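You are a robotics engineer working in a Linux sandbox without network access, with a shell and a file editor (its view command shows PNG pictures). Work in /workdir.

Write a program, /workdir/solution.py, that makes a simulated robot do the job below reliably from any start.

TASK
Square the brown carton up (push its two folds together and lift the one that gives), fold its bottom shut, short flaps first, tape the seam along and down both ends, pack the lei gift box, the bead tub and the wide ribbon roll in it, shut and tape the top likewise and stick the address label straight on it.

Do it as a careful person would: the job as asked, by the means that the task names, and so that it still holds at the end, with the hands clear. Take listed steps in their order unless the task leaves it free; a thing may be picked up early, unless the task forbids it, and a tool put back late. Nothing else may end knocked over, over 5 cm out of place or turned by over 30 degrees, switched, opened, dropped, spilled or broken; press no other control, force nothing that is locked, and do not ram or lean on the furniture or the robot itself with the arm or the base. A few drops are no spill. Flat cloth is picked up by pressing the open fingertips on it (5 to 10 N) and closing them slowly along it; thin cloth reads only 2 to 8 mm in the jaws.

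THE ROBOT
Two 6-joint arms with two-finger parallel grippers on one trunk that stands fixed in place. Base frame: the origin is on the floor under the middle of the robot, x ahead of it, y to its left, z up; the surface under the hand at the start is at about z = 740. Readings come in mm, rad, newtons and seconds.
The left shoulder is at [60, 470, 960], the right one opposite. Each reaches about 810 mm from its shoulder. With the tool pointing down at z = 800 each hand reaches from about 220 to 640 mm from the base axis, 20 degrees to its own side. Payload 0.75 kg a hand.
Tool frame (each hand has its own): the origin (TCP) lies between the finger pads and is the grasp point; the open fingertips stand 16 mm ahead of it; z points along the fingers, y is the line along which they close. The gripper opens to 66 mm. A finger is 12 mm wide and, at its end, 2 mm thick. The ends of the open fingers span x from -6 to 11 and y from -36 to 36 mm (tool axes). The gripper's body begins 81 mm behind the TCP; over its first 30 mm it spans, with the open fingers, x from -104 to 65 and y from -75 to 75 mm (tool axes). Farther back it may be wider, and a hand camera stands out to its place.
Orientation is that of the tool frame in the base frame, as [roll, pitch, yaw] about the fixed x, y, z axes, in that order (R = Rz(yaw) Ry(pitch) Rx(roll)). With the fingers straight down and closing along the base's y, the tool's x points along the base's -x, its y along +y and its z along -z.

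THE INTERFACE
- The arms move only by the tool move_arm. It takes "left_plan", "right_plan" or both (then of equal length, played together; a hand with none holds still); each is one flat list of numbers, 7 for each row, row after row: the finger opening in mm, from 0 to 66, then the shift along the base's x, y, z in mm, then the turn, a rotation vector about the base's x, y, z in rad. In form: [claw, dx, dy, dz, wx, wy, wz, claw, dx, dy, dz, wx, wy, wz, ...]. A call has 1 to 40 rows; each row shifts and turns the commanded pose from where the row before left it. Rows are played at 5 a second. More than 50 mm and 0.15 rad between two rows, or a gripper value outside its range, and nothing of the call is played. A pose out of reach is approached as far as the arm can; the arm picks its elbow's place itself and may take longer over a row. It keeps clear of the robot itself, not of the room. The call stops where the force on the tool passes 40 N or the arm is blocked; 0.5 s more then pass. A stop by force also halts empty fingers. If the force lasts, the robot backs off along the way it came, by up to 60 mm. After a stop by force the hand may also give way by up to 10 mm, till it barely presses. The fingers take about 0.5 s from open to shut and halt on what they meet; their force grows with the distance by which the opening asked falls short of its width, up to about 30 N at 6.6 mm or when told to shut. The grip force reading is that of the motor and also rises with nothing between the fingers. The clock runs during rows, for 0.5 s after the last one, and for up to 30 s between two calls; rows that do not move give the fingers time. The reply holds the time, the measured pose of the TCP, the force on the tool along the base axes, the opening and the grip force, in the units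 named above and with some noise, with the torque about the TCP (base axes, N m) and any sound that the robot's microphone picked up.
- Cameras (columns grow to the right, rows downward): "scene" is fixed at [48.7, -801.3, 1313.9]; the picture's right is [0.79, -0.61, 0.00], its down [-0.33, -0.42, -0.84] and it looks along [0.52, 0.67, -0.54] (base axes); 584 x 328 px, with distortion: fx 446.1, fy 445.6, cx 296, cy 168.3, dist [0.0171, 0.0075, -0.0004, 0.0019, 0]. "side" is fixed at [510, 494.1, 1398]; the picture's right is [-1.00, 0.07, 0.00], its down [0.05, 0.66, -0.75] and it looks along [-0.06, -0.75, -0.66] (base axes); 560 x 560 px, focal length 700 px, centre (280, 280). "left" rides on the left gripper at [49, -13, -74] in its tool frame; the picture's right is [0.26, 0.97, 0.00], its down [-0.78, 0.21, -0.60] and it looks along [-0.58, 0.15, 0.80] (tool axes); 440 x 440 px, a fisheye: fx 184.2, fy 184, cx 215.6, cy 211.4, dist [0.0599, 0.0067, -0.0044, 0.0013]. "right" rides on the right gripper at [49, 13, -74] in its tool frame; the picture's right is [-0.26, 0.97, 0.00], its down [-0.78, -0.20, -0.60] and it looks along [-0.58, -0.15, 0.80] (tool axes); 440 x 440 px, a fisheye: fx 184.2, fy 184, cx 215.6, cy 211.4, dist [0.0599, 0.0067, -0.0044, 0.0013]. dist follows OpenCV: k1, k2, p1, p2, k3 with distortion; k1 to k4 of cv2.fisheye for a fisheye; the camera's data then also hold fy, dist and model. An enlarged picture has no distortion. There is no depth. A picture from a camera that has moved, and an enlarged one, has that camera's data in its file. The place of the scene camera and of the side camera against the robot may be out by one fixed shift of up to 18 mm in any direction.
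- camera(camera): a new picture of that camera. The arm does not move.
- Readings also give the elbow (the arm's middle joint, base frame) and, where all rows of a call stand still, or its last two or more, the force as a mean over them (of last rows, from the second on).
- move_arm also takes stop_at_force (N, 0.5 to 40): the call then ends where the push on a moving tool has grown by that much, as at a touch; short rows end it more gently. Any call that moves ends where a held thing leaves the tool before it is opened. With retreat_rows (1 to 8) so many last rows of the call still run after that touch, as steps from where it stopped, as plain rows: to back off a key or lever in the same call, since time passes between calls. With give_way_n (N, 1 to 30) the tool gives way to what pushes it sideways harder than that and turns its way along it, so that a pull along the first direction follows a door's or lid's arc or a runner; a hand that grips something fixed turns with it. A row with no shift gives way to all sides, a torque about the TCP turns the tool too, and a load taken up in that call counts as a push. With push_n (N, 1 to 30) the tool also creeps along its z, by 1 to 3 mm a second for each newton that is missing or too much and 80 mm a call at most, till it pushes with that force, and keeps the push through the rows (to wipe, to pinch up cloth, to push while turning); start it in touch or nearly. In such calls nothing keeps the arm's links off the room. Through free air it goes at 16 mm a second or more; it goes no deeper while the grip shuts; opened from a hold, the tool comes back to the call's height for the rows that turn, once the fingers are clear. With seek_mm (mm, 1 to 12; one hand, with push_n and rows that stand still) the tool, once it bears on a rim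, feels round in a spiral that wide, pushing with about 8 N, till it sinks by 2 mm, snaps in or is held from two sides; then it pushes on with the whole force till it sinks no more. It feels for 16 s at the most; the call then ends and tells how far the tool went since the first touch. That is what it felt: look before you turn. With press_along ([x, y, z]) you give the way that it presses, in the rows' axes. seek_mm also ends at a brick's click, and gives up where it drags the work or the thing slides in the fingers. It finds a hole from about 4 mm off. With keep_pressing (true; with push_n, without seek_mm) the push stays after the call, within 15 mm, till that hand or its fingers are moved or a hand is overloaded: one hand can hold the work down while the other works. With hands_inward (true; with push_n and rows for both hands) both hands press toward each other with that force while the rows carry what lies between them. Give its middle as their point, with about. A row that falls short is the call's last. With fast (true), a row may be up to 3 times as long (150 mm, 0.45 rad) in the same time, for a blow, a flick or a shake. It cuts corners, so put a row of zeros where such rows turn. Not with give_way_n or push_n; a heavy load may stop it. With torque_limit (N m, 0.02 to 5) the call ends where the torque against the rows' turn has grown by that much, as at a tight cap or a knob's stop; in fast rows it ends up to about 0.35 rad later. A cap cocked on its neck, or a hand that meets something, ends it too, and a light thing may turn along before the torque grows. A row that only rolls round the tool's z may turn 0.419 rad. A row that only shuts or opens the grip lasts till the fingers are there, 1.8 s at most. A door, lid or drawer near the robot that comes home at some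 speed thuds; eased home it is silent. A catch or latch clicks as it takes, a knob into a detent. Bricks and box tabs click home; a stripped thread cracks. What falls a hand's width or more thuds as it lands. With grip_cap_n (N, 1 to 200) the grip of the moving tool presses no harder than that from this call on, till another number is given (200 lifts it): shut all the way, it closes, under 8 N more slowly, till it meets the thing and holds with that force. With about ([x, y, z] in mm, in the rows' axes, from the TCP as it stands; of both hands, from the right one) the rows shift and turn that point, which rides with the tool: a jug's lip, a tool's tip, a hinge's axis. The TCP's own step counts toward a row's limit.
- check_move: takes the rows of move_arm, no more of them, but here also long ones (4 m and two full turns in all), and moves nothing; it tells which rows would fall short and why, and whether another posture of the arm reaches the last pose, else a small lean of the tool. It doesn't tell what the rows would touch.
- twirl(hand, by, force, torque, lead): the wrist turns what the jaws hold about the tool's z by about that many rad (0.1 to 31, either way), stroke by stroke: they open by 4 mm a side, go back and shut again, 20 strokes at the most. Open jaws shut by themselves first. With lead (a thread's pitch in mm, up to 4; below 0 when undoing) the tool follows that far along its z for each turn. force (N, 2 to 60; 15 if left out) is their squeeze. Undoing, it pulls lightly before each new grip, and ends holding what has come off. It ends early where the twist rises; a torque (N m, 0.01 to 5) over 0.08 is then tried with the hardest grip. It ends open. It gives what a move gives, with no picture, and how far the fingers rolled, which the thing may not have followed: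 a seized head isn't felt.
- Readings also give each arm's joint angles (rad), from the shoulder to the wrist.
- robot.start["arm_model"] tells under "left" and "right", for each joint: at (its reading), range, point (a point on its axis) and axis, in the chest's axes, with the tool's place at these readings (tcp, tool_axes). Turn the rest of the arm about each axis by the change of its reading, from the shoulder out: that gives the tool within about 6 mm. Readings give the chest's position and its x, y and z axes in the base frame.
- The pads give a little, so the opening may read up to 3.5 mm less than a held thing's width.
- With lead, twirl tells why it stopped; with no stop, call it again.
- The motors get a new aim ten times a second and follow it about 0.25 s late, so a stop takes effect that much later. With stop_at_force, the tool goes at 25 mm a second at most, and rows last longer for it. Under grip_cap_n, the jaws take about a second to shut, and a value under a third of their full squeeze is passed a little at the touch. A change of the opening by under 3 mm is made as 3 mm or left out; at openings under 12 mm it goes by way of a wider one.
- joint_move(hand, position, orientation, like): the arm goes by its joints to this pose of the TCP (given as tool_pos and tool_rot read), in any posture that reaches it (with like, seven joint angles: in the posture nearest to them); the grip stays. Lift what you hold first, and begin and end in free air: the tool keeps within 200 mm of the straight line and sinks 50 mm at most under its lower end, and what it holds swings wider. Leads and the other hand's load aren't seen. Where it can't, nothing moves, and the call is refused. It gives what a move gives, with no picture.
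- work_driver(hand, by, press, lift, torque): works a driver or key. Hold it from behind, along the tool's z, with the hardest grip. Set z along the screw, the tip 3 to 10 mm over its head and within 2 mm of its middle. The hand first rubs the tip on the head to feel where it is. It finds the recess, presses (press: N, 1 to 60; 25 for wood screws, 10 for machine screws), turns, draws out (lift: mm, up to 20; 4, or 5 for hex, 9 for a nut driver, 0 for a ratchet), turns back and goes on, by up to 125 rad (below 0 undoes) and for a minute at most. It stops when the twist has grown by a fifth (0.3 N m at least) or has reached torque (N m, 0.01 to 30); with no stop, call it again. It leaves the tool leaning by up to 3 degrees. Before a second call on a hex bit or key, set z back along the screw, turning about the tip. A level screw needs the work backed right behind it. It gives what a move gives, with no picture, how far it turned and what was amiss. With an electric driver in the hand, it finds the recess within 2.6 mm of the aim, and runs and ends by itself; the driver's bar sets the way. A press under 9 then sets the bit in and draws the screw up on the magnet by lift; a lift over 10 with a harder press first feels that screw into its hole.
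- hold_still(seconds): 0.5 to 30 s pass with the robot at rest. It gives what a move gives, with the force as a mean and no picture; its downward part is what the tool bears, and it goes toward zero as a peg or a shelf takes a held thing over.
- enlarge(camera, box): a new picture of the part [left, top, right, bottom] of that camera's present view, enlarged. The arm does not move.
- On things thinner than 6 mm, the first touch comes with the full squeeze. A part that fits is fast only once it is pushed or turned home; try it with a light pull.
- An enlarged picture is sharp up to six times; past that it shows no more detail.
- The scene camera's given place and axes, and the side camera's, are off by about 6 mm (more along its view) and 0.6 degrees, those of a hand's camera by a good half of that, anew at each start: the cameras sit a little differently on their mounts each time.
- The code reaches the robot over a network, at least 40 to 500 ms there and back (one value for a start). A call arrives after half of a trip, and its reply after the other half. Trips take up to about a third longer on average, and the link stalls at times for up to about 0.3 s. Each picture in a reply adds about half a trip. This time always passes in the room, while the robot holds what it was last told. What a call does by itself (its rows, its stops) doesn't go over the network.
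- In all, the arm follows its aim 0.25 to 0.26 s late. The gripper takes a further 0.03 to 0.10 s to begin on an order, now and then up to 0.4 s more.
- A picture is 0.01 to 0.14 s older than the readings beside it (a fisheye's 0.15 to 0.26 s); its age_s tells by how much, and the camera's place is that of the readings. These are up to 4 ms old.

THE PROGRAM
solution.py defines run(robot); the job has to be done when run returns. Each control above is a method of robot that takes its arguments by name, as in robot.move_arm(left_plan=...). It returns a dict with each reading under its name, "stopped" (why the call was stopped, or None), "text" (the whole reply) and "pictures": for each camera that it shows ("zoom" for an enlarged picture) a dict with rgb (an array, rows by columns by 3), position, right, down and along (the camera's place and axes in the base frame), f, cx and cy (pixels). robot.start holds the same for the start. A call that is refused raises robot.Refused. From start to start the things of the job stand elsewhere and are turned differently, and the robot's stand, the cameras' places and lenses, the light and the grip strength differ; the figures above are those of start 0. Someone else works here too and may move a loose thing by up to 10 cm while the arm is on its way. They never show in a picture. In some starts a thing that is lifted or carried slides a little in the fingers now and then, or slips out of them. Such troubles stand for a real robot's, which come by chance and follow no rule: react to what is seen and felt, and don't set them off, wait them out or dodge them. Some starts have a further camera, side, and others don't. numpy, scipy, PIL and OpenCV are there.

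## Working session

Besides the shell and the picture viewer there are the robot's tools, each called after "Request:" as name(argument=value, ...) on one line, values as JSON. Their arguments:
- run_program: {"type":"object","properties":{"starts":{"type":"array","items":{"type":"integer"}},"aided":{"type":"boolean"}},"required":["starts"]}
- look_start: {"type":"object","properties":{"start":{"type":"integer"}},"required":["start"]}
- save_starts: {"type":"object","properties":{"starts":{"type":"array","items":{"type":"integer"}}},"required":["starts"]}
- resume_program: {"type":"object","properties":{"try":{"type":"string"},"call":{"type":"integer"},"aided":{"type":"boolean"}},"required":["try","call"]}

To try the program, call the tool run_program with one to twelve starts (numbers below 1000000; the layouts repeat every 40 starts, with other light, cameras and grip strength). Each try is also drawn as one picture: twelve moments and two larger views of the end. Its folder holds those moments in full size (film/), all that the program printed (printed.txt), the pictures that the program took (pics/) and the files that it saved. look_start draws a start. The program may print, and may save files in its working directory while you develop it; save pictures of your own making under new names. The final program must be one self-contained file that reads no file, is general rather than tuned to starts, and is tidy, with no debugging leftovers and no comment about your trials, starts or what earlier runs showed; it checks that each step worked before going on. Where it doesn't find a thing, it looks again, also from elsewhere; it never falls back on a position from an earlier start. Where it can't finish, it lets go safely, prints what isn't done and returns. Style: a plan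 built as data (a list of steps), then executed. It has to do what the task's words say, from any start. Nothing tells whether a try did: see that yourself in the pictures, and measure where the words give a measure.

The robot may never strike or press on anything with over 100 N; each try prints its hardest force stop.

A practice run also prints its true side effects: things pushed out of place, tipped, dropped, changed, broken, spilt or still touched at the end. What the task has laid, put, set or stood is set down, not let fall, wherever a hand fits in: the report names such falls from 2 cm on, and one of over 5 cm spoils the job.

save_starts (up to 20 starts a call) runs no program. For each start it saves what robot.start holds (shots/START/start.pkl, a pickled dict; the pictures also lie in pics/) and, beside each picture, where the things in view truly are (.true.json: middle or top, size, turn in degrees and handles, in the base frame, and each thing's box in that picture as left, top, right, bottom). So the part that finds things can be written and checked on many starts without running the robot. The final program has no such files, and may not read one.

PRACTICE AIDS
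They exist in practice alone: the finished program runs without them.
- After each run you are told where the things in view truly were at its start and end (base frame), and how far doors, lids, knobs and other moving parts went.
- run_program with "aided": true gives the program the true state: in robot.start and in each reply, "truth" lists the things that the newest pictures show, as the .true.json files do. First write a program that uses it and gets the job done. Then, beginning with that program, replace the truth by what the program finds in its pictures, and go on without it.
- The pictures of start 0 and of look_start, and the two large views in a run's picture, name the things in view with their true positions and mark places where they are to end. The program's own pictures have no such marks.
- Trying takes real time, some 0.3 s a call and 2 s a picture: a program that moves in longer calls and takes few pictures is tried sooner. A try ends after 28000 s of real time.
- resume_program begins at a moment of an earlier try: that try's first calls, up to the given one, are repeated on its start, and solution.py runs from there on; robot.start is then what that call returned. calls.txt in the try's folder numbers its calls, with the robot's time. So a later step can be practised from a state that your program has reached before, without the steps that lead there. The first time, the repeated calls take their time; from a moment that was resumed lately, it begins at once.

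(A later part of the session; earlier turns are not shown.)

```bash
cd /workdir && sed -n 1,420p src/f_job.py
```

```text
from e_eyes import *
from functools import partial

# ---------------------------------------------------------------- the job

TIP = vec(2, 0, 16)                       # the middle of the fingers' ends, in the tool frame
NAIL = vec(7, 0, 16)                      # their corner on the camera's side
END, SIDE, TOP = 113.2, 78.2, 52.5        # the shut carton's outer faces, from its middle
GRIPPING = 40                             # fingertips that lean farther than this slide on card
GAPING, PIN_MOMENT = 20, 1150             # how far it stays open once prised; what holds it down then (N mm)
OVERBENT = 154                            # a flap keeps about three fifths of the angle it was bent to
WORK_SPOTS = grid(range(340, 441, 10), range(-320, -139, 10), range(-74, -40, 3))   # x, y, yaw for taping
WORK_SPOT, WORK_LEEWAY = (390, -190, -53), (80, 80, 16)
TURNING_SPOTS = grid(range(340, 501, 20), range(-350, -99, 25), range(-110, -49, 10))
SHORT_FLAP = {"left": 3, "right": 1}
# Where the goods go in the carton: all in its middle, where the short flaps pass them when they are creased.
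PACKED = {"gift box": Frame((0, 0, -29.5), rot_z(90)), "ribbon roll": Frame((0, 31, 9.5), rot_z(90)),
          "bead tub": Frame((0, -29, 12.5), rot_z(90))}


# The roller's strokes: along the carton, up it, the handle's slant, and the push in these two directions.
# It goes round the corners unpressed, since the soft arm would slip off them.
WALL_RUN, TOP_RUN, FREE = END + ROLLER_RADIUS, TOP + ROLLER_RADIUS, (0, 0)
TAPE_START = [
    [(WALL_RUN + 14, TOP - 40, -58, FREE)],
    [(WALL_RUN, TOP - 40, -58, FREE), (WALL_RUN, TOP - 40, -58, (-7, -1))],
    [(WALL_RUN, TOP - 8, -58, (-7, 0))],
    [(WALL_RUN + 2, TOP - 4, -58, FREE), (WALL_RUN + 1, TOP_RUN + 8, -50, (0, 1))],
    [(END - 22, TOP_RUN + 8, -30, (-1, 0))],
    [(END - 22, TOP_RUN, -20, (-1, -8))],
    [(60, TOP_RUN, -5, (-3, -9))],
    [(30, TOP_RUN, 0, (-3, -9))]]
TAPE_TOP = [
    [(-30, TOP_RUN, 5, (-4, -9))],
    [(-70, TOP_RUN, 10, (-4, -9))],
    [(-END + 10, TOP_RUN, 12, (-4, -8))],
    [(-END + 6, TOP_RUN + 6, 20, (-2, 1)), (-WALL_RUN - 8, TOP_RUN + 3, 64, (-2, 1))],
    [(-WALL_RUN - 8, TOP - 14, 70, (0, -1))]]
TAPE_END = [
    [(-WALL_RUN, TOP - 14, 70, (6, 0))],
    [(-WALL_RUN, TOP - 48, 66, (6, -3))],
    [(-WALL_RUN - 4, TOP - 48, 65, FREE), (-WALL_RUN - 75, TOP - 20, 32, FREE)]]
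# Where the left hand may hold meanwhile: its opening, and its places across the carton.
TAPE_RUN = [(66, 0, TAPE_START), (0, (52, 58), TAPE_TOP), (0, (0, 15, 30), TAPE_END)]

# The label's pinched end on its way down: how far ahead, how high, and the fingers' opening.
LABEL_WAY = [(21, 100, 0), (21, 72, 0), (17, 54, 0), (7, 30, 0), (0, 7, 0), (0, 7, 10), (-12, 8, 10), (-40, 14, 10),
             (-90, 60, 10)]


def touching(at, R, way, grip=0):
    """The tool pose whose foremost fingertip edge along a way lies on the surface through a point."""
    reach = np.abs(way @ R) @ vec(5, 2 + grip / 2, 0)
    return placed(TIP, at - np.multiply.outer(reach, way), R)


def moved(aim, shift, grip=None):
    """The same aim at another place, with no push."""
    return Aim(aim.pose.shifted(shift), aim.grip if grip is None else grip, carton=aim.carton, flip=aim.flip)


def backed(aim, distance):
    return moved(aim, aim.pose.way(0, 0, -distance))


def each(paths, pick):
    return {hand: pick(path) for hand, path in paths.items()}


def corner(carton):
    """A lying carton's near left corner on the table, with x along its near edge and z up."""
    return carton.wall(0) @ Frame((-WALLS[0][0] / 2, -CARD / 2, WALLS[0][1] / 2 + FLAP), rot_x(-90))


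def standing(carton, x, y, yaw, turn=0):
    """A carton set down elsewhere, turned about its length."""
    return carton.set_down(Frame((x, y, 0), rot_z(yaw - carton.pose.yaw) @ carton.pose.R @ rot_x(turn)))


def folded(carton, flaps, angle):
    return replace(carton, upper=tuple(angle if i in flaps else old for i, old in enumerate(carton.upper)))


def pinching(carton, i, x, tilt, roll, reach=32):
    """The aim that has the open fingers round a flap."""
    return Aim(carton.flap(i) @ placed(TIP, points(x, 0, reach), lean(180, tilt, roll)), 40, carton=carton)


def on_flap(carton, i, stages, grip, place, heading, last_heading, tilt, last_tilt, roll):
    """Aims on a flap's outer face, or with forces below zero on its inner one.

    Each stage gives the flap's angle, the distance from its crease, the force and the gap.
    """
    aims, side = [], np.sign(sum(stage[2] for stage in stages))
    for angle, reach, force, gap in stages:
        flap, part = carton.flap(i, angle), np.clip(abs(angle) / 60 - 0.5, 0, 1)
        R = lean(bearing(side * carton.wall(i).R[:, 1]) + heading + part * (last_heading - heading),
                 tilt + part * (last_tilt - tilt), roll)
        at = flap(0, -side * (CARD / 2 + gap), reach) + carton.pose.way(place, 0, 0)
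        aims.append(Aim(touching(at, R, side * flap.R[:, 1], grip), grip, force * flap.R[:, 1], folded(carton, [i], angle)))
    return aims


class Job:
    def __init__(self, robot):
        self.arms = Arms(robot)
        self.room = Room(self.arms)
        self.eyes = Eyes(self.arms, self.room)
        self.put_back = None   # sets down again what a hand has picked up

    @property
    def carton(self):
        return self.room.carton

    def on_table(self, at):
        """How far places lie inside the table's edge."""
        return self.eyes.poses["table"].inverse()(at)[..., 0]

    def keep_free(self, carton, gap=12, overhang=35):
        edges = np.concatenate([outlines(block)[2] for block in carton.blocks()])
        free = distances(np.c_[edges, np.full(len(edges), gap)], self.room.blocks(without=("table", "carton")))
        self.room.allow(min(free.min(), self.on_table(edges).min() + overhang), "carton")

    def approach(self, **aims):
        """Bring the hands up to the carton, and make sure that it is still there."""
        self.room.travel(**aims)
        self.arms.settle(*aims)
        self.eyes.see_carton(self.eyes.snap(*aims))

    def let_go(self, **aims):
        """Ease the hands' pushes where they are, so that they drag nothing, and draw them back."""
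        here = {hand: Aim(self.arms[hand].pose, self.arms[hand].aim.grip) for hand in aims}
        self.arms.move(**{hand: [moved(here[hand], 4 * unit(aim.pose.p - here[hand].pose.p)), aim]
                          for hand, aim in aims.items()}, speed=80)

    def park(self, *hands):
        self.room.travel(**{hand: PARKED[hand] for hand in hands})

    def recover(self):
        """Take the hands off whatever they touch, and set down what they still hold."""
        self.arms.rest(0.5)
        for hand, arm in reversed(self.arms.arm.items()):
            if arm.width < arm.holds - 8:
                arm.empty()
                self.put_back = None
            here = Aim(arm.pose, 0 if arm.holds else max(arm.aim.grip, 30 * (arm.width > 1.2)))
            with suppress(Trouble):
                self.arms.move(**{hand: [here, here, moved(here, 30 * UP - here.pose.way(0, 0, 55))]}, speed=60)
        put_back, self.put_back = self.put_back, None
        if put_back:
            put_back()

    def survey(self):
        self.eyes.survey()
        self.gun_home = self.eyes.poses["gun"]

    # ------------------------------------------------------------ moving the carton over the table

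    def stages_to(self, goal):
        stages = [replace(self.carton, pose=self.carton.pose.toward(goal.pose, part)) for part in (0, 0.5, 1)]
        self.keep_free(stages[1], 0, 99)
        return stages

    def drag_plan(self, goal):
        def path(along, across, heading, tilt, roll):
            aims = [Aim(corner(carton) @ touching(points(along, across, 8), lean(heading, tilt, roll), -UP), 50, -9 * UP,
                        carton) for carton in stages]
            return [moved(aims[0], 50 * UP)] + aims + [moved(aims[-1], 50 * UP)]

        stages = self.stages_to(goal)
        paths, options = {}, grid((28, 60), (35, 80, 130), range(-15, 76, 15), (0, 12, 24, 36), 0)
        if abs(goal.pose.yaw - self.carton.pose.yaw) > 0.01:
            paths["left"] = self.room.choose("left", path, options, options.T @ (1, -1, 0, 3, 0) / 300, [], flips=[1])
        options = grid(205 if paths else 180, 126, range(90, 181, 15), (0, 10, 20), 0)
        paths["right"] = self.room.choose("right", path, options, options.T @ (0, 0, -1, 3, 0) / 300,
                                          paths.get("left", []), flips=[1])
        return paths

    def drag(self, goal):
        """Press the flat carton and draw it over the table; it takes both hands to turn it."""
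        def drawing(path):
            pull = 3.5 * unit(path[-2].pose.p - path[1].pose.p + 1e-6)
            return [replace(aim, push=aim.push + pull) for aim in path[1:-1]]

        paths = self.drag_plan(goal)
        self.approach(**each(paths, lambda path: path[0]))
        self.arms.move(**each(paths, lambda path: [moved(path[1], 4 * UP), path[1]]), speed=40)
        self.arms.move(**each(paths, drawing), speed=50, turn=15, wait=2)
        self.let_go(**each(paths, lambda path: path[-1]))
        self.room.carton = goal

    def slide_plan(self, goal):
        def path(reach, *hold):
            first, *_, last = aims = [pinching(carton, i, *hold, reach) for carton in stages]
            return [backed(first, 65)] + aims + [backed(last, 65)]

        stages = self.stages_to(goal)
        if goal.pose.R[2, 2] < 0.5:
            i, options = 1, grid((44, 50, 56), (-40, -20, 0), range(40, 61, 5), (0, 180))
        elif goal.upper[0] > 25:
            i, options = 2, grid((48, 56), (-85, -92), range(-75, -44, 10), (0, 180))
        else:
            i, options = 0, grid(32, 0, range(0, 26, 5), (0, 180))
        return self.room.choose("right", path, options, options[0] / 20, [])

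    def slide(self, goal):
        """Pinch a flap of the squared carton and draw it over the table."""
        over, *way, away = self.slide_plan(goal)
        self.park("left")
        self.approach(right=over)
        self.arms.move(right=way[0], speed=70)
        self.arms.squeeze("right", 15)
        self.arms.move(right=[moved(aim, 3 * UP, 0) for aim in way], speed=60, turn=25)
        self.arms.settle("right", within=3)
        self.arms.move(right=[moved(way[-1], 0, 0)] + way[-1:] * 3 + [away])
        self.room.carton = goal

    def bring(self, spots, then, best=None, leeway=(300, 300, 80)):
        """Draw the carton to a spot where then(carton) finds room: near the best one, or else near where it is."""
        def plan(x, y, yaw, moving):
            carton = standing(self.carton, x, y, yaw)
            if moving:
                self.keep_free(carton, *(0, 90) if flat else (12, 35))
            then(carton)
            if moving:
                (self.drag_plan if flat else self.slide_plan)(carton)

        for attempt in range(5):
            here, flat = vec(*self.carton.pose.p[:2], self.carton.pose.yaw), self.carton.angle < 9
            choices = np.c_[[*here, 0], np.r_[spots, np.ones_like(spots[:1])]]
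            cost = choices[3] * (length((choices[:3].T - (best or here)) / leeway) + (0.6 if flat else 2) + attempt)
            *spot, moving = self.room.best_spot(plan, choices, cost, 150 if flat else 45)
            if not moving:
                return
            (self.drag if flat else self.slide)(standing(self.carton, *spot))
            self.eyes.find_carton()
        raise Trouble("the carton does not slide")

    def ready(self, *plans):
        """Look at the standing carton, see to it that it is where some plans work, and give the first of them."""
        self.eyes.find_carton()
        self.bring(WORK_SPOTS, lambda carton: [plan(carton) for plan in plans[::-1]], WORK_SPOT, WORK_LEEWAY)
        return plans[0](self.carton)

    # ------------------------------------------------------------ squaring the carton

    def pin_plan(self, carton):
        """How the left hand pins the lowest flap, which stands out a little from the one on it,
        and how the right holds the flat carton till then."""
        def pin(along, slant, across, up, forward=0, down=0):
            pose = placed(NAIL, points(along, across, up), aimed(points(slant, 0.48, -1), (0, 1, 0)))
            return Aim(frame @ pose, 0, frame.way(0, forward, -down), carton)

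        def on_top(heading, tilt):
            return [Aim(frame @ touching(vec(200, 160, 11), lean(heading, tilt), -UP), 60, -10 * UP, carton)]

        room, frame, options = self.room, corner(carton), grid((95, 80, 65), (0.25, 0.4, 0.55, 0.68))
        room.allow(self.on_table(frame(80, -13, 0)) - 14, "left hand")
        left = room.choose("left", lambda *o: [pin(*o, 5, 4), pin(*o, -13, 4)], options, options[1] - options[0] / 50,
                           [], flips=[1])
        along, slant = room.chosen
        hold, = room.choose("right", on_top, grid((150, 180), (0, 15)), 0, left, flips=[1])
        return partial(pin, along, slant), PIN_MOMENT / along, hold

    def inside_plan(self, carton):
        """How the left hand reaches into the carton, once it gapes, to hold its lower wall down."""
        def path(along, *way):
            aims = [Aim(corner(carton) @ touching(points(along, across, up), lean(*way), -UP), 0, carton=carton)
                    for across, up in ((-12, 125), (-8, 12), (12, 7), (12, 3), (15, 3))]
            return aims + [replace(aims[3], carton=carton.opened(angle)) for angle in range(30, 131, 20)]

        options = grid((110, 95, 80, 65), range(50, 91, 10), (44, 48, 52), range(-30, 91, 20))
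        *way_in, on = self.room.choose("left", path, options, -options[0] / 30, [], flips=[1])[:4]
        return way_in + [replace(on, push=-PIN_MOMENT / self.room.chosen[0] * UP)]

    def lift_plan(self, carton):
        """How the right hand's lower finger gets under the wall that rises."""
        def lift(heading, roll, angle, reach, up=0, push=(-2, 0, 0)):
            at = vec(217, 22, 4 + up) + rot_y(-angle) @ (reach, 0, -3)
            return Aim(frame @ placed(points(0, -np.sign(roll) * 25, TIP[2]), at, lean(heading, 48, roll)), 50, frame.way(push))

        frame, options = corner(carton), grid(range(160, 221, 10), (90, -90))
        self.room.choose("right", lambda *o: [lift(*o, *stage) for stage in ((0, 180), (45, 140), (90, 133), (130, 133))],
                         options, abs(options.T - (180, 90)) @ (0.015, 0.002), [], ("carton",), [1])
        return partial(lift, *self.room.chosen)

    def squaring_plan(self, carton):
        self.keep_free(carton.opened(130), 0, 99)
        inside = self.on_table(corner(carton)((356, 389), 22, 0))
        self.room.allow(max(inside.min(), -inside.max()) - 12, "right hand")
        for plan in (self.pin_plan, self.lift_plan):
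            plan(carton)
        self.inside_plan(carton.opened(GAPING))

    def prise(self):
        """Pin the carton's lower layer, and lift its right fold till the creases give."""
        arms, carton = self.arms, self.carton
        (pin, force, hold), lift = self.pin_plan(carton), self.lift_plan(carton)
        nail = lambda: corner(carton).inverse()(arms["left"].pose(NAIL))
        self.approach(left=pin(-13, 55), right=moved(hold, 55 * UP))
        arms.move(left=pin(-13, 12), right=moved(hold, 9 * UP), speed=80)
        arms.move(left=pin(-13, 0, down=3), right=hold, speed=20)
        table, rise = nail()[2], 5
        level = arms["right"].pose.p[2] - hold.pose.p[2] - 2
        for _ in range(5):
            arms.move(left=pin(-13, table + rise), speed=20)
            arms.settle("left", within=1)
            arms.move(left=pin(5, table + rise, 1.5), speed=15)
            arms.move(left=pin(nail()[1], table, 1.5, 4), speed=15)
            _, across, up = nail()
            note("pin", table, level, rise, across, up - table)
            if 1.2 < up - table < 5 and across < 9:
                break
            rise += 2 if up - table <= 1.2 else -2
            arms.move(left=pin(across - 5, up + 4), speed=20)
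        else:
            raise Trouble("the fingertips find no hold on the carton's lower layer")
        arms.move(left=Aim(push=corner(carton).way(0, 1, -force)), right=moved(hold, 60 * UP))
        level -= 4 * (self.on_table(corner(carton)(356, 22, 0)) < 0)
        self.room.travel(right=lift(0, 172, 50, 0 * UP))
        arms.move(right=lift(0, 172, level + 9, 0 * UP), speed=60)
        arms.move(right=[lift(0, reach, level, (-1.5, 0, -2)) for reach in (170, 139)], speed=15)
        arms.move(right=[lift(angle, 138, level) for angle in range(5, 66, 5)], speed=30, wait=30)
        note("see")
        arms.move(right=[lift(angle, 140, level, 0 * UP) for angle in range(60, 9, -10)], speed=60)
        self.let_go(left=pin(-30, 50), right=lift(10, 185, 25, 0 * UP))
        self.room.carton = carton.opened(GAPING)

    def overbend(self):
        """Hold the lower wall down from inside, and push the folds so far past square that they spring back to it."""
        arms, carton = self.arms, self.carton
        left, lift, first = self.inside_plan(carton), self.lift_plan(carton), max(carton.angle - 9, 2)
        self.approach(left=moved(left[0], 0), right=lift(first, 185, 15, 0 * UP))
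        arms.move(left=[moved(aim, 0) for aim in left[1:3]], right=lift(first, 175, 0, 0 * UP), speed=50)
        arms.move(left=left[-1], speed=20)
        arms.move(right=[lift(angle, 133) for angle in np.linspace(first, 130, 16)], speed=55)
        note("see")
        arms.rest(12)
        arms.move(right=[lift(angle, 133, 0, 0 * UP) for angle in range(120, 49, -10)] + [lift(50, 185, 0, 0 * UP)],
                  speed=70)
        self.let_go(left=moved(left[0], 0))
        self.room.carton = carton.opened(85)

    def square(self):
        self.eyes.find_carton()
        if self.carton.angle < 9:
            places = range(380, 521, 5), range(-360, -119, 10)
            self.bring(grid(*places, self.carton.pose.yaw), lambda carton: self.room.allow(
                710 - length(corner(carton)(28, 35, 0) - SHOULDER["left"]), "left arm"))
            self.bring(grid(*places, range(-118, -81, 4)), self.squaring_plan)
            self.prise()
            self.eyes.find_carton()
        if 9 <= self.carton.angle < 70:
            self.overbend()
            self.eyes.find_carton()
        if self.carton.angle < 70:
            raise Trouble("the carton has not opened")

    # ------------------------------------------------------------ turning the carton

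    def carry_plan(self, start, x, y, yaw, rough=False):
        grip, goal, stages = 56, vec(x, y, start.pose.yaw + wrap(yaw - start.pose.yaw), 90), [start]
        for stage in np.linspace((*start.pose.p[:2], start.pose.yaw, 0), goal, 3 if rough else 9):
            carton = standing(replace(start, angle=90), *stage)
            stages.append(replace(carton, pose=carton.pose.shifted(22 * UP)))
        stages.append(carton)
        for carton in stages[:1:-1]:
            self.keep_free(carton, *(12, 35) if carton is stages[-1] else (5, 99))

        def path(hand, across, along, roll, tip):
            def on(carton, off=0, force=0):
                inward = carton.pose.way(1 if hand == "left" else -1, 0, 0)
                at = carton.wall(SHORT_FLAP[hand])(0, -CARD / 2, 0) + carton.pose.way(0, across, along) - off * inward
                R = aimed(inward, carton.pose.R[:, 2]) @ rot_z(roll) @ rot_y(tip)
                return Aim(touching(at, R, inward), grip, force * inward, carton)
            return [on(start, 28)] + [on(carton, 0, 9) for carton in stages] + [on(stages[-1], 28)]

        options = grid((-40, -20, 0, 20, 40), range(-20, 21, 10), range(0, 360, 30), (-9, 0, 9))
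        across, along, roll, tip = options
        spread = np.abs([np.sin(np.radians(roll)), np.cos(np.radians(roll))]) * grip / 2
        fits = (abs(across) + spread[0] < 64) & (abs(along) + spread[1] <= 29)
        if abs(start.angle - 90) > 9:
            fits &= spread[0] < 1
        paths, cost = {}, abs(across) / 400 + abs(along) / 100 + abs(tip) / 120
        for hand in HANDS:
            paths[hand] = self.room.choose(hand, partial(path, hand), options[:, fits], cost[fits], [])
            fits &= (across == self.room.chosen[0]) & (along == self.room.chosen[1])
        return paths

    def carry(self, spots, cost, then):
        """Clamp the carton's ends, give it a quarter turn, and set it down where then(carton) finds room."""
        def plan(*spot):
            then(standing(replace(self.carton, angle=90), *spot, 90))
            self.carry_plan(self.carton, *spot, rough=True)

        paths = self.carry_plan(self.carton, *self.room.best_spot(plan, spots, cost))
        self.approach(**each(paths, lambda path: path[0]))
        self.arms.move(**each(paths, lambda path: [moved(path[1], 0), path[1]]), speed=30, wait=1)
        self.arms.move(**each(paths, lambda path: path[2:-2]), speed=80, turn=30)
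        note("see")
        self.arms.move(**each(paths, lambda path: [path[-2], moved(path[-2], 0), path[-1]]), speed=35)
        carton = paths["left"][-1].carton
        self.room.carton = carton.renamed() if carton.pose.R[2, 2] < -0.5 else carton

    def turning_plan(self, carton):
        self.carry_plan(carton, *carton.pose.p[:2], carton.pose.yaw, rough=True)

    def stand_on_end(self):
        self.eyes.find_carton()
        if self.carton.pose.R[2, 2] < 0.5:
            self.bring(TURNING_SPOTS, self.turning_plan)
            self.carry(WORK_SPOTS, length((WORK_SPOTS.T - WORK_SPOT) / WORK_LEEWAY),
                       lambda carton: self.short_flaps_plan(carton.renamed()))

    def turn_over(self):
        for _ in range(2):
            self.eyes.find_carton()
            cost = length((TURNING_SPOTS.T - (*self.carton.pose.p[:2], self.carton.pose.yaw)) / (250, 250, 80))
            if self.carton.pose.R[2, 2] < 0.5:
                self.carry(TURNING_SPOTS, cost, lambda carton: None)
```

```bash
cd /workdir && sed -n 420,840p src/f_job.py
```

```text
                self.carry(TURNING_SPOTS, cost, lambda carton: None)
            elif self.carton.upper == SHUT:
                self.carry(TURNING_SPOTS, cost, self.turning_plan)

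    # ------------------------------------------------------------ folding the flaps

    def short_flaps_plan(self, carton):
        """How the hands push the short flaps in together, their level pads keeping the limp tube square,
        and how each then straddles an end wall and pinches its flap so far down that it springs back to level."""
        def straddling(i, tilt, roll):
            R, aims = lean(bearing(carton.wall(i).R[:, 1]), tilt, roll), []
            for angle, grip, force in ((23, 66, 0), (55, 66, 0), (80, 66, 3), (105, 66, 5), (128, 56, 5), (OVERBENT, 25, 3)):
                at = carton.flap(i, angle)(0, -CARD / 2, 43)
                aims.append(Aim(placed(points(TIP[0], np.sign(roll) * grip / 2, TIP[2]), at, R), grip, -force * UP,
                                folded(carton, [i], angle + 6)))
            return aims

        stages = [(0, 52, 0, 18), (0, 52, 0, 0)] + [(a, 52, min(4, a / 8), 0) for a in np.linspace(14, 82, 6)]
        options, choose = grid(0, 0, 0, (92, 86, 80, 74), (80, 72, 64), (0, 180)), self.room.choose
        return [{hand: choose(hand, partial(on_flap, carton, i, stages, 56), options, abs(options[3] - 86) / 60, [])
                 for hand, i in SHORT_FLAP.items()},
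                {hand: choose(hand, partial(straddling, i), grid((24, 27, 30), (-90, 90)), 0, [])
                 for hand, i in SHORT_FLAP.items()}]

    def fold_short_flaps(self):
        for step, (speed, rows, rest) in enumerate([(45, 15, 48), (35, 30, 92)]):
            paths = self.ready(self.short_flaps_plan)[step]
            if min(self.carton.upper[1::2]) > rest - 12:
                continue
            self.approach(**each(paths, lambda path: path[0]))
            self.arms.move(**each(paths, lambda path: path[1:]), speed=speed, wait=rows)
            note("see")
            self.arms.move(**each(paths, lambda path: [moved(aim, 0) for aim in path[-2::-1]]), speed=60)
            self.room.carton = folded(self.carton, (1, 3), rest)

    def bend(self, hand, i, angles, aims):
        """Take a flap through its angles; the soft arm is led only a little ahead of where its tip has got to."""
        crease, way, reached, boost = self.carton.flap(i, 0).inverse(), np.sign(angles[-1] - angles[0]), angles[0], 1
        for _ in range(12):
            ahead = np.abs(angles - reached - 26 * way).argmin()
            self.arms.move(**{hand: replace(aims[ahead], push=boost * aims[ahead].push)}, speed=50, wait=1)
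            _, y, z = crease(self.arms[hand].pose(TIP))
            before, reached = reached, bearing(vec(z, y)) + 5 * way
            note("bend", reached, np.hypot(y, z))
            if way * (angles[-1] - reached) < 10:
                return
            boost = min(boost + 0.3, 2.2) if way * (reached - before) < 6 else 1
        raise Trouble("a flap does not give")

    def opening_plan(self, carton):
        def path(*option):
            aim = pinching(carton, 0, *option)
            return [moved(aim, 70 * UP), aim]

        over, pinch = self.room.choose("right", path, grid(-10, (15, 20, 25), (0, 180)), 0, [])
        angles = np.linspace(0, -88, 12)
        stages = [(0, 100, 0, 14), (0, 60, 0, 14)] + [(a, 60, -6, 0) for a in angles]
        options = grid((-50, -35, -20), range(-90, -14, 15), range(-90, -14, 15), (20, 30, 40, 50), (20, 30, GRIPPING),
                       range(0, 360, 30))
        return over, pinch, angles, self.room.choose("left", partial(on_flap, carton, 2, stages, 0), options,
                                                     abs(options[1] - options[2]) / 200 - options[0] / 200, [pinch])

    def open_far_flap(self):
        """Bend the far flap out, so that a hand fits into the carton."""
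        room, arms, (over, pinch, angles, left) = self.room, self.arms, self.ready(self.opening_plan)
        self.approach(left=left[0], right=over)
        arms.move(left=left[1], right=pinch, speed=70)
        arms.squeeze("right", 15)
        arms.move(left=moved(left[2], 0), right=replace(pinch, grip=0, push=self.carton.pose.way(0, -2, -5)), speed=45)
        self.bend("left", 2, angles, left[2:])
        arms.move(left=left[-1], wait=25)
        note("see")
        arms.move(left=moved(left[-1], 0), right=moved(pinch, 0, 0))
        self.let_go(left=moved(left[-1], self.carton.pose.way(-10, -25, 95)))
        arms.move(right=[pinch, pinch, pinch, over])
        room.carton = folded(self.carton, [2], -52)

    def raising_plan(self, carton):
        def path(*option):
            aims = [pinching(folded(carton, [2], angle), 2, *option) for angle in np.linspace(carton.upper[2], 30, 6)]
            first, last = (moved(aim, aim.carton.flap(2).way(20, 0, 64)) for aim in (aims[0], aims[-2]))
            return [first] + aims + [last]

        return self.room.choose("left", path, grid((30, 50), range(20, 51, 5), (0, 180)), 0, [])

    def raise_far_flap(self):
        """Pinch the far flap to turn it up again; a push from beneath would tip the carton."""
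        aims = self.ready(self.raising_plan)
        self.park("right")
        self.approach(left=aims[0])
        self.arms.move(left=aims[1], speed=70)
        self.arms.squeeze("left")
        note("see")
        self.arms.move(left=[replace(aim, grip=0, push=-3 * UP) for aim in aims[1:-1]], speed=50, turn=25, wait=10)
        note("see")
        self.arms.move(left=[moved(aims[-3], 0, 0)] + [aims[-3]] * 4 + [aims[-1]], speed=80)
        self.room.carton = aims[-1].carton

    def long_flaps_plan(self, carton):
        choose, options = self.room.choose, grid(-45, 0, 0, range(30, 80, 10), 0, 0)
        backing = choose("right", partial(on_flap, carton, 0, [(0, -6, 0, 18), (0, -6, 1, 0)], 60), options, options[3] / 50, [])
        angles = np.linspace(carton.upper[2], 90, 12)
        far = [(angles[0], 50, 0, 18)] + [(a, 50 + max(0, 6 - abs(a - 40) / 7), 5.5, 0) for a in angles] + [(90, 50, 18, 0)]
        options = grid(-45, range(0, 76, 15), (45, 60, 75), range(30, 61, 10), (30, 35, GRIPPING), range(0, 360, 20))
        left = choose("left", partial(on_flap, carton, 2, far, 0), options, (options[1] + options[4]) / 300, backing[1:])
        near = [(0, 20, 0, 12), (0, 66, 0, 12), (0, 66, 1, 0)] + [(a, 66 - a / 5, 3.5, 0) for a in range(15, 91, 15)]
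        options = grid((-40, -20, 0, 20), 0, 0, range(20, 80, 10), range(0, 70, 10), 0)
        return backing, angles, left, choose("right", partial(on_flap, left[-1].carton, 0, near, 60), options,
                                             options[0] / 200, left[-1:], flips=[backing[0].flip])

    def fold_long_flaps(self):
        """The right hand backs the carton while the left shuts the far flap, then the left holds it down."""
        arms, (backing, angles, left, right) = self.arms, self.ready(self.long_flaps_plan, self.taping_plan)
        self.approach(left=left[0], right=backing[0])
        arms.move(left=moved(left[1], 0), right=backing[1], speed=45)
        self.bend("left", 2, angles, left[1:])
        arms.move(left=left[-2:], right=moved(backing[1], 0), speed=45)
        note("see")
        arms.move(right=backing[0], speed=45)
        arms.move(right=right, left=[replace(left[-1], push=left[-1].push - aim.push * (1, 1, 0)) for aim in right],
                  speed=45)
        arms.rest(5)
        note("see")
        self.let_go(left=moved(left[-1], self.carton.pose.way(-20, 5, 55)),
                    right=moved(right[-1], self.carton.pose.way(0, -15, 60)))
        self.room.carton = folded(self.carton, (0, 2), 52)

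    # ------------------------------------------------------------ packing

    def holding(self, item, at, heading, tilt, offset, roll, carton=None):
        """Aims over and round an item that stands at a place, with its length along a heading."""
        grasp = placed(vec(2, 0, 6), points(offset, 0, item.size[2] / 2 - 12), lean(0, tilt, roll))
        aim = Aim(Frame(at, rot_z(heading)) @ grasp, 66, carton=carton)
        return [moved(aim, 60 * UP), aim]

    def transfer_plan(self, hand, name, item, goal, tilts, offsets, carton=None):
        """The heading, tilt, offset and roll with which a hand can take an item and set it at a goal."""
        def path(heading, *hold):
            return (self.holding(item, item.pose.p, heading, *hold, carton)
                    + self.holding(item, goal.p, goal.yaw, *hold, carton))

        options = grid(item.pose.yaw + np.arange(0, 360, 15 if item.round else 180), tilts, offsets, (0, 180))
        self.room.choose(hand, path, options, abs(options[1]) / 200 + abs(options[2]) / 100, [], (name,), [1])
        return self.room.chosen

    def transfer(self, hand, name, goal, plan, height):
        """Take an item and let it down from a height to a goal."""
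        room, arms, arm, (heading, *hold) = self.room, self.arms, self.arms[hand], plan

        def set_down(pose, height):
            place = self.holding(item, pose.p, pose.yaw, *hold)[1]
            room.travel(**{hand: moved(place, height * UP, 0)})
            arms.settle(hand)
            arms.move(**{hand: moved(place, 12 * UP, 0)}, speed=80)
            arms.settle(hand)
            arms.move(**{hand: moved(place, 0, 0)}, speed=30)
            note("see")
            if arm.width < arm.holds - 8 or length(arm.pose.p - place.pose.p) > 12:
                raise Trouble(f"the {name} has not come to its place")
            arm.empty()
            self.put_back = None
            self.eyes.put(name, pose)
            arms.move(**{hand: [place] * 4 + [moved(place, height * UP)]})

        item = room.things[name][0]
        room.travel(**{hand: self.holding(item, item.pose.p, heading, *hold)[0]})
        item = replace(item, pose=self.eyes.confirm(name, hand))
        heading += 0 if item.round else wrap(item.pose.yaw - heading, 180)
        over, grasp = self.holding(item, item.pose.p, heading, *hold)
        arms.move(**{hand: moved(grasp, 30 * UP)}, speed=80)
        arms.settle(hand)
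        arms.move(**{hand: grasp}, speed=50)
        if abs(arms.squeeze(hand, 8) - item.size[1]) > 6:
            arms.move(**{hand: [grasp] * 4 + [over]})
            raise Trouble(f"the {name} is not in the fingers")
        in_hand, reach = grasp.pose.inverse() @ item.pose, (item.size[0] - item.size[1]) / 2
        arm.cargo, arm.holds = np.array([(*in_hand(x, 0, 0), 28) for x in (-reach, 0, reach)]), item.size[1]
        self.put_back = partial(set_down, Frame(item.pose.p, rot_z(heading)), 60)
        del room.things[name]
        arms.move(**{hand: moved(over, 0, 0)}, speed=80)
        set_down(goal, height)

    def packing_plan(self, name, item, carton):
        return self.transfer_plan("right", name, item, carton.pose @ PACKED[name], range(-24, 17, 4),
                                  0 if item.round else (0, 10, 20), carton)

    def passing_plan(self, name, carton):
        """Where the right hand cannot take an item: the spot where the left sets it down for it, and how."""
        room, item = self.room, self.room.things[name][0]
        with room.trying():
            self.packing_plan(name, item, carton)
            return None
        x, y, yaw = grid(range(280, 461, 20), range(-120, 101, 20), -60 if item.round else range(-180, -29, 15))
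        spots = Frame(points(x, y, TABLE_Z + item.size[2] / 2), rot_z(yaw))
        reach = (item.size[0] - item.size[1]) / 2
        balls = np.stack([np.c_[spots(along, 0, 0), np.full(len(x), 30)] for along in (-reach, 0, reach)])
        free = np.minimum(distances(balls, room.blocks(carton, (name, "table"))), self.on_table(balls[..., :3]) - 30).min(0)
        far = np.max([length(spots.p - shoulder) for shoulder in SHOULDER.values()], 0)
        merit = np.minimum(free, 60) - far - abs(yaw + 90) / 3
        for i in [i for i in np.argsort(-merit) if free[i] > 14 and far[i] < 660][:30:2]:
            with room.trying():
                spot = Frame(spots.p[i], spots.R[i])
                self.packing_plan(name, replace(item, pose=spot), carton)
                return spot, self.transfer_plan("left", name, item, spot, range(0, 31, 10), 0, carton)
        raise Trouble(f"there is no free place to pass the {name} on")

    def pack(self, name):
        if name not in self.room.things:
            self.eyes.seek(name, HANDS[int(self.eyes.poses[name].p[1] < 0)])
        if passing := self.ready(partial(self.passing_plan, name)):
            self.park("right")
            self.transfer("left", name, *passing, 60)
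        plan = self.packing_plan(name, self.room.things[name][0], self.carton)
        self.park("left")
        self.transfer("right", name, self.carton.pose @ PACKED[name], plan, 172 - PACKED[name].p[2])
        del self.room.things[name]

    # ------------------------------------------------------------ taping

    def grip_gun(self, roll, force, *later):
        """Shut the right hand on the gun's handle; gives the tool's pose in the gun's axes."""
        def path(guns, turn):
            grasps = [Aim(gun @ Frame(GUN_GRIP, lean(turn, 0, roll)), 60) for gun in guns]
            return [moved(grasps[0], 65 * UP)] + grasps

        def plan(gun):
            turns = grid(range(-16, 17))
            return self.room.choose("right", partial(path, (gun, *later)), turns, abs(turns[0]) / 5, None, ("gun",), [1])

        if "gun" not in self.room.things:
            self.eyes.seek("gun", "right")
        self.room.travel(right=plan(self.eyes.poses["gun"])[0])
        grasp = plan(self.eyes.confirm("gun", "right"))[1]
        self.arms.move(right=moved(grasp, 40 * UP), speed=60)
        self.arms.settle("right")
        self.arms.move(right=grasp, speed=60)
        if abs(self.arms.squeeze("right", force) - HANDLE_WIDTH) > 6:
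            raise Trouble("the gun's handle is not in the fingers")
        return self.eyes.poses["gun"].inverse() @ grasp.pose

    def release_gun(self, gun):
        here = Aim(self.arms["right"].aim.pose, 60)
        self.eyes.put("gun", gun)
        self.arms.move(right=[here] * 4 + [moved(here, 70 * UP)])

    def shift_gun(self, goal):
        """Slide the gun over the table."""
        self.park("left")
        for _ in range(3):
            start = self.eyes.poses["gun"]
            if length(start.p - goal.p) < 12 and abs(wrap(start.yaw - goal.yaw)) < 10:
                return
            hold = self.grip_gun(0, 200, goal)
            self.arms.move(right=[Aim((gun @ hold).shifted(3 * UP), 0) for gun in (self.eyes.poses["gun"], goal)], speed=60)
            self.arms.settle("right", within=3)
            self.release_gun(goal)
            self.eyes.confirm("gun", "right")
        raise Trouble("the gun does not slide")

    def clear_gun(self):
        """Slide the gun to the right as far as there is room, so that a hand fits beside the carton."""
        home = self.gun_home
        for y in range(-680, int(home.p[1]) - 25, 20):
            goal = Frame((max(home.p[0], 420), y, home.p[2]))
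            balls = np.c_[goal(GUN_BALLS[:, :3]), GUN_BALLS[:, 3]]
            if distances(balls, self.room.blocks(without=("gun", "table"))).min() > 30:
                return self.shift_gun(goal)

    def restore_gun(self):
        """Slide the gun back to its place, or as near to that as the carton lets it."""
        for aside in range(0, 36, 5):
            goal = self.gun_home.shifted((0, -aside, 0))
            if distances(np.c_[goal(GUN_BALLS[:, :3]), GUN_BALLS[:, 3]], self.carton.blocks()).min() > 5:
                break
        self.shift_gun(goal)

    def take_gun(self):
        """Lift the gun with a light grip, so that it swivels nose down till its handle rests on the hand."""
        self.grip_gun(180, 12)
        grasp = moved(self.arms["right"].aim, 0, 0)
        self.put_back = partial(self.lay_gun_down, self.eyes.poses["gun"], grasp)
        del self.room.things["gun"]
        self.hold_gun(GUN_HELD)
        self.arms.move(right=moved(grasp, 190 * UP), speed=70, wait=2)
        self.arms.squeeze("right")
        self.hold_gun(self.eyes.gun_in_hand(GUN_HELD))

    def hold_gun(self, in_hand):
        right, self.gun_in_hand = self.arms["right"], in_hand
        right.contact, right.load, right.load_at = in_hand(ROLLER), GUN_WEIGHT, in_hand(GUN_ROLL)
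        right.cargo, right.holds = np.column_stack([in_hand(GUN_BALLS[:, :3]), GUN_BALLS[:, 3]]), HANDLE_WIDTH

    def lay_gun_down(self, gun, grasp):
        """Let the gun down nose first, so that it swivels back to level in the fingers."""
        self.room.travel(right=moved(grasp, 190 * UP))
        self.arms.move(right=moved(grasp, 30 * UP), speed=70)
        self.arms["right"].empty()
        self.put_back = None
        self.arms.move(right=grasp, speed=30)
        self.release_gun(gun)

    def rolling(self, box, x, z, slant, push=(0, 0)):
        """The aim that has the roller over the seam, with the handle slanting the way that it goes."""
        R = box.R @ rot_y(-slant) @ np.array([[0, 1, 0], [0, 0, -1], [-1, 0, 0]])
        return Aim(placed(ROLLER, box(x, 0, z), R) @ self.gun_in_hand.inverse(), 0,
                   box.way(push[0], -np.hypot(*push) / 6, push[1]))

    def stroke(self, carton, legs):
        return [self.rolling(carton.pose @ Frame(self.lead), *leg) for leg in legs]

    def taping_plan(self, carton):
        self.gun_in_hand, self.lead = GUN_HELD, np.zeros(3)
        aims = self.stroke(carton, [legs[-1] for legs in TAPE_START + TAPE_TOP + TAPE_END])
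        self.room.choose("right", lambda _: aims, grid(0), 0, [], ("carton", "gun"), [1])
        for part in TAPE_RUN[:2]:
            self.press_top(carton, *part)
        if carton.lower != SHUT:
            self.turning_plan(replace(carton, upper=SHUT))

    def roll(self, strokes, hold):
        """Follow strokes of the roller. What it misses along a push tells where the carton is;
        what it misses where it is free to go is made up for by aiming beyond."""
        right = self.arms["right"]
        for stroke in strokes:
            x, z, _, push = stroke[-1]
            pressed = np.abs((push[0], 0, push[1])) > 4
            free = ~pressed * vec(1, not pressed.any(), 1)
            for legs in [stroke] + [stroke[-1:]] * 3:
                aims = self.stroke(self.carton, legs)
                self.arms.move(right=aims, left=[replace(hold, push=hold.push - aim.push * (0.6, 0.6, 0)) for aim in aims],
                               speed=55, turn=28, wait=1)
                self.hold_gun(self.eyes.gun_in_hand(self.gun_in_hand))
                box = self.carton.pose
                miss = vec(x, 0, z) - box.inverse()(right.pose(right.contact))
                note("roll", stroke[-1], miss)
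                if length(miss * pressed) > 16:
                    raise Trouble("the roller is not on the carton")
                self.lead = self.lead + 0.5 * miss * free
                self.room.carton = replace(self.carton, pose=box.shifted(-box.way(miss * pressed * (1, 0, 0.5))))
                if length(miss * free) < 7 + 4 * pressed.any():
                    break

    def press_top(self, carton, grip, places, strokes):
        """Left-hand aims over and on the carton's top, as near its middle as the gun's strokes allow."""
        box, beside = carton.pose, self.stroke(carton, sum(strokes, []))

        def path(x, y, heading, tilt, roll):
            aim = Aim(touching(box(x, y, TOP), lean(box.yaw + heading, tilt, roll), -UP), grip, -18 * UP,
                      replace(carton, upper=SHUT))
            return [moved(aim, 65 * UP if grip else 25 * UP)] + [aim] * len(beside)

        options = grid(range(-85, -24, 10), places, range(-20, 21, 10) if grip else range(-75, 1, 15),
                       range(20, GRIPPING + 1, 10), range(0, 360, 180 if grip else 20))
        x, y, heading = options[:3]
        cost = abs(heading) * grip / 6600 + (y - x) / 100
        return self.room.choose("left", path, options, cost, [beside[0]] + beside)[:2]

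    def tape(self):
        """Run tape up one end, along the seam and down the other, while the left hand holds the carton."""
        self.ready(self.taping_plan)
        self.take_gun()
        self.room.travel(right=self.stroke(self.carton, [(WALL_RUN + 25, TOP - 34, -58)])[0])
        for grip, places, strokes in TAPE_RUN:
            over, on = self.press_top(self.carton, grip, places, strokes)
            self.approach(left=over)
            self.arms.move(left=[replace(on, push=on.push * grip / 200), on], speed=50)
            self.room.carton = on.carton
            self.roll(strokes, on)
            note("see")
            self.let_go(left=over)
        self.park("left")
        self.put_back()

    # ------------------------------------------------------------ labelling

    def pinching_label(self, label, turn, roll, grip=0):
        return Aim(label @ placed(TIP, vec(14 - LABEL[0] / 2, 0, 0), lean(turn, 64, roll)), grip)

    def stick_label(self):
        """Draw the label off its backing by the end that stands out, lay it on free end first, and press it on."""
        arms, room = self.arms, self.room

        def taking(label, *hold):
            pinch = self.pinching_label(label, *hold, 26)
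            return [moved(pinch, label.way(-60, 0, 70), 66), moved(pinch, label.way(-45, 0, 8)), pinch,
                    moved(pinch, label.way(-120, 0, 50), 0), moved(pinch, label.way(-120, 0, 140), 0)]

        def laying(*hold):
            return [self.pinching_label(goal @ Frame((x, 0, z)), *hold, grip) for x, z, grip in LABEL_WAY]

        def dab(x, y, tilt, roll):
            aim = Aim(touching(goal(x, y, 0), goal.R @ lean(180, tilt, roll), -UP), 44, -6 * UP)
            return [moved(aim, 15 * UP), moved(aim, 0), aim, aim, aim, moved(aim, 15 * UP)]

        self.eyes.find_carton()
        self.park("right")
        goal, label, options = self.carton.pose @ Frame((0, 33, TOP)), self.eyes.poses["label"], grid(range(-30, 31, 5), (90, -90))
        over = room.choose("left", lambda *o: taking(label, *o) + laying(*o), options, abs(options[0]) / 5, None, ("label",))[0]
        hold = room.chosen
        room.travel(left=over)
        _, before, pinch, *away = taking(self.eyes.confirm("label", "left"), *hold)
        arms.move(left=before, speed=80)
        arms.settle("left")
        arms.move(left=pinch, speed=40)
        arms.settle("left")
        arms.squeeze("left")
        arms.move(left=away, speed=40)
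        note("see")
        way = laying(*hold)
        room.travel(left=replace(way[0], flip=over.flip))
        arms.move(left=way[1])
        arms.settle("left")
        arms.move(left=way[2:5], speed=30, wait=1)
        note("see")
        first = room.choose("right", lambda *o: dab(0, 0, *o) + dab(45, 0, *o), grid((10, 20, 30), (0, 180)))
        rest = [aim for x in (20, -22, -46) for aim in dab(x, 0, *room.chosen)]
        room.travel(right=moved(first[0], 20 * UP))
        arms.move(right=first[:-1], speed=50)
        arms.move(left=way[5:6] * 5 + way[6:], speed=30)
        arms.move(right=first[-1:] + rest + [moved(rest[-1], 60 * UP)], speed=50)
```

```bash
cd /workdir && ls runs/110_start6 runs/110_start6/film | head -80; cat dev/main.py; cat logs.sh dry.sh
```

```text
runs/110_start6:
calls.txt
ck_109.pkl
ck_97.pkl
f0097.jpg
f0097.pkl
f0101.jpg
f0101.pkl
f0109.jpg
f0109.pkl
f0113.jpg
f0113.pkl
f0119.jpg
f0119.pkl
f0126.jpg
f0126.pkl
f0131.jpg
f0131.pkl
f0151.jpg
f0151.pkl
f0157.jpg
f0157.pkl
f0177.jpg
f0177.pkl
f0183.jpg
f0183.pkl
f0194.jpg
f0194.pkl
f0198.jpg
f0198.pkl
f0203.jpg
f0203.pkl
film
film.png
log.txt
p0144.png
p0171.png
p0187.png
p0204.png
pics
printed.txt
solution.py
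track.pkl

runs/110_start6/film:
00_0s.png
01_16s.png
02_50s.png
03_69s.png
04_93s.png
05_130s.png
06_166s.png
07_199s.png
08_266s.png
09_315s.png
10_401s.png
11_454s.png
"""runs the real plan with logging and checkpoints"""
import os
os.environ.setdefault('OPENBLAS_NUM_THREADS','1')
import sys,pickle,builtins,warnings,time,copy,traceback; sys.path.insert(0,'/workdir/src'); warnings.simplefilter('ignore')
from g_plan import *
import g_plan,b_arm
from PIL import Image
np.set_printoptions(precision=1,suppress=True,linewidth=200); cv2.setNumThreads(1)
G=type('G',(),dict(see=False,echo=False,job=None))
def I(v): return '('+','.join('%.0f'%(round(x)+0.) for x in np.ravel(v))+')'
def log(*a):
    with open('log.txt','a') as f: print(G.rb.n,*a,file=f)
    if G.echo: print(*a)
class Spy:
    def __init__(s,robot,n=0): s.rb=robot; s.start=robot.start; s.n=n; s.Refused=robot.Refused; s.T={}; s.r=robot.start; s.fresh=True
    def __getattr__(s,name):
        if name.startswith('__'): raise AttributeError(name)
        def f(**k):
            s.n+=1; r=getattr(s.rb,name)(**k)
            if 'truth' in r and r.get('pictures'):
                if s.fresh: s.T={}
                s.T.update({t['name']:t for t in r['truth']}); s.fresh=False
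            if 'left_tool_pos' in r and not r.get('pictures'):
                s.r=r; s.fresh=True
                with open('track.pkl','ab') as fh: pickle.dump((s.n,name,{k:v for k,v in r.items() if k not in('truth','text')},{h:(a.aim.pose,a.aim.push,a.aim.grip,a.offset) for h,a in G.job.arms.arm.items()}),fh)
            for key in r:
                if 'sound' in key: log('SOUND',r[key])
            if r.get('stopped'): log('STOP',r['stopped'][:110])
            return r
        return f
NAMES={'gift box':'lei gift box','bead tub':'bead tub','ribbon roll':'wide ribbon roll','label':'address label','gun':'red tape gun'}
def flaps(T): return ' '.join(e[0].upper()+I([T.get(f'brown carton {w} {e} flap',{}).get('now',999) for w in ws]).replace('999','?') for e,ws in(('bottom',('front','right','back','left')),('top',('back','right','front','left'))))
def proj(c,P):
    Q=np.asarray(P,float)-c['position']; return vec(c['cx'],c['cy'])+c['f']*vec(Q@c['right'],Q@c['down'])/(Q@c['along'])
def zoom(cam,P,half):
    c=G.cams[cam]; u,v=proj(c,P); h=c['f']*half/length(P-c['position']); W,H={'scene':(584,328),'side':(560,560)}[cam]; w=h*W/H; u=np.clip(u,w,W-w); v=np.clip(v,h,H-h)
    r=G.rb.enlarge(camera=cam,box=[max(0,int(u-w)),max(0,int(v-h)),min(W,int(u+w)),min(H,int(v+h))]); Image.fromarray(r['pictures']['zoom']['rgb']).save(f'p{G.rb.n:04d}.png')
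def hook(kind,*a):
    T=G.rb.T; j=G.job
    if kind=='fit':
        views,model,q=a; out=[]
        for v,m in list(zip(views,silhouettes(views,*model)))[-3:]:
            im=v.rgb.copy(); im[cv2.dilate(m,np.ones((3,3)))>m]=(0,255,0); out.append(im)
        Image.fromarray(np.hstack(out)).save(f'f{G.rb.n:04d}.jpg',quality=88)
        pickle.dump(dict(views=[{k:x for k,x in v.__dict__.items() if k!='rgb'} for v in views],T=T,carton=j.carton,poses=j.eyes.poses),open(f'f{G.rb.n:04d}.pkl','wb'))
    elif kind=='locate':
        t=T.get(NAMES.get(a[0])); log(' ',a[0],I(a[1].p[:2]),I(a[1].yaw),'q%.2f'%a[2],t and 'err'+I([*(a[1].p-t['centre']),wrap(a[1].yaw-t['yaw'],90)*(len(SHAPES[a[0]].yaws)>1),t['tilt']]))
    elif kind=='carton':
        c,q=a; f=T.get('brown carton'); e=''; w=[T.get(f'brown carton {n} wall') for n in('left','right')]
        if f: e='err'+I([*min((c.wall(i).p-f['centre'] for i in(0,2)),key=length),wrap(c.pose.yaw-f['yaw'],180)])+' a'+I([x['now'] for x in w if x][:1])+' '+flaps(T)
        log(' ',sys._getframe(3).f_code.co_name[:4],I([*c.pose.p[:2],c.pose.yaw]),'a%.0f'%c.angle,I(c.upper),'q%.2f'%q,e)
    elif kind=='gun':
        t=T.get('red tape gun'); P=j.arms['right'].pose@a[0]; log('   held',I(a[0](ROLLER)),'q%.2f'%a[1],t and 'err'+I(P.p-t['centre'])+I(P(-94.5,-17,0)-t['handles'][0]))
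    elif kind=='see':
        if G.see:
            zoom('side' if 'side' in G.cams else 'scene',j.carton.pose.p+30*UP,230 if 'side' in G.cams else 190); log('   see',flaps(G.rb.T))
    elif kind=='trouble':
        log('TROUBLE',a[0],[f'{f.name}:{f.lineno}' for f in traceback.extract_tb(a[0].__traceback__)[1:]],getattr(j.room,'margins','') if 'room' in str(a[0]) else ''); G.troubles+=1
        if G.cams and j.carton: zoom('side' if 'side' in G.cams else 'scene',j.carton.pose.p+30*UP,260)
        if G.troubles>G.patience: raise KeyboardInterrupt
    else: log('  ',kind,*[I(x) if isinstance(x,np.ndarray) else round(x,1) if isinstance(x,float) else x for x in a])
b_arm.HOOK[0]=hook
_init=View.__init__
def init(s,*a): _init(s,*a); s.n=G.rb.n if G.job else 0
View.__init__=init
_choose,_spot=Room.choose,Room.best_spot
def choose(s,hand,*a,**k):
    o=_choose(s,hand,*a,**k)
    if not G.spot and s.margins.min()<2: log('   tight',sys._getframe(1).f_code.co_name,hand,I(s.chosen),o[0].flip,I(s.margins))
    return o
def spot(s,plan,*a):
    G.spot=True; t=time.process_time(); why={}
    def p(*x):
        try: plan(*x)
        except Trouble as e:
            f=[f for f in traceback.extract_tb(e.__traceback__) if 'f_job' in f.filename][-1]; why.setdefault(f'{f.name}:{f.lineno}'+(str(e)[4:6]+str(s.margins.argmin()) if 'arm' in str(e) else ''),[]).append((-round(s.strain),I(x))); raise
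    try:
        try: o=_spot(s,p,*a)
        except Trouble: log({k:(len(v),max(v)) for k,v in why.items()}); raise
        s.strain=0; plan(*o); log('   spot',sys._getframe(1).f_code.co_name,I(o),'s%.1f %.0fs'%(s.strain,time.process_time()-t)); return o
    finally: G.spot=False
_way=Room.way
def way(s,hand,aim,others):
    try: return _way(s,hand,aim,others)
    except Trouble:
        for a in(s.arms[hand].aim,aim):
            b=s.balls(hand,replace(a,grip=aim.grip)); D={n:distances(b,k) for n,k in dict(s.things,carton=s.carton.blocks() if s.carton else []).items() if k}; D['arm']=distances(b,PLATFORM[1:],others)
            log('   noway',hand,I(a.pose.p),I(np.degrees(posture(hand,a.pose,a.flip)[0])),{n:(round(d.min()),int(d.argmin())) for n,d in D.items() if d.min()<15})
        raise
Room.way=way
Room.choose,Room.best_spot,G.spot=choose,spot,False
def save(k):
    j=G.job; rb=j.arms.robot; j.arms.robot=None; pickle.dump((k,j,G.cams),open(f'ck_{rb.n}.pkl','wb')); j.arms.robot=rb
def go(robot,frm=None,until=99,see=False,patience=6,job=None,first=0):
    G.see,G.patience,G.troubles=see,patience,0
    if frm:
        k,job,G.cams=pickle.load(open(f'/workdir/runs/{frm[0]}/ck_{frm[1]}.pkl','rb')); G.rb=job.arms.robot=Spy(robot,frm[1]); first=first or k
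    else:
        G.rb=Spy(robot); job=job or Job(G.rb); job.arms.robot=G.rb
        G.cams={c:{k:v for k,v in p.items() if k!='rgb'} for c,p in robot.start.get('pictures',{}).items() if c in('side','scene')}
    G.job=job
    try:
        for k in range(first,min(until,len(PLAN))):
            log('==',k,PLAN[k][0],'t%.0f'%G.rb.r['time'],time.strftime('%H:%M'))
            if not attempt(job,*PLAN[k]): log('GAVE UP'); return
            save(k+1)
        log('END t%.0f'%G.rb.r['time'],time.strftime('%H:%M'))
    except KeyboardInterrupt: log('ABORT')
    except Exception: log('CRASH',[f"{f.name}:{f.lineno}" for f in traceback.extract_tb(sys.exc_info()[2])],repr(sys.exc_info()[1]))
#!/bin/bash
# logs.sh RUN [grep -v pattern]
for d in runs/$1*; do echo "## $d"; grep -Ev "${2:-^$}" $d/log.txt | sed -E 's/ +/ /g;s/ [BT]\([0?,]*\)//g' | cut -c1-230; done; date
#!/bin/bash
python3 dev/dry.py "$@" | sed 's/pin -*0.0 -2.0 5 5.0 3.0; //;s/bend [^;]*; //g;s/roll [^;]*; //g;s/spot bring ([^)]*,0) [^;]*; //g' | if [ -z "$TIGHT" ]; then sed 's/tight [^;]*; //g'; else cat; fi | cut -c1-2500
```

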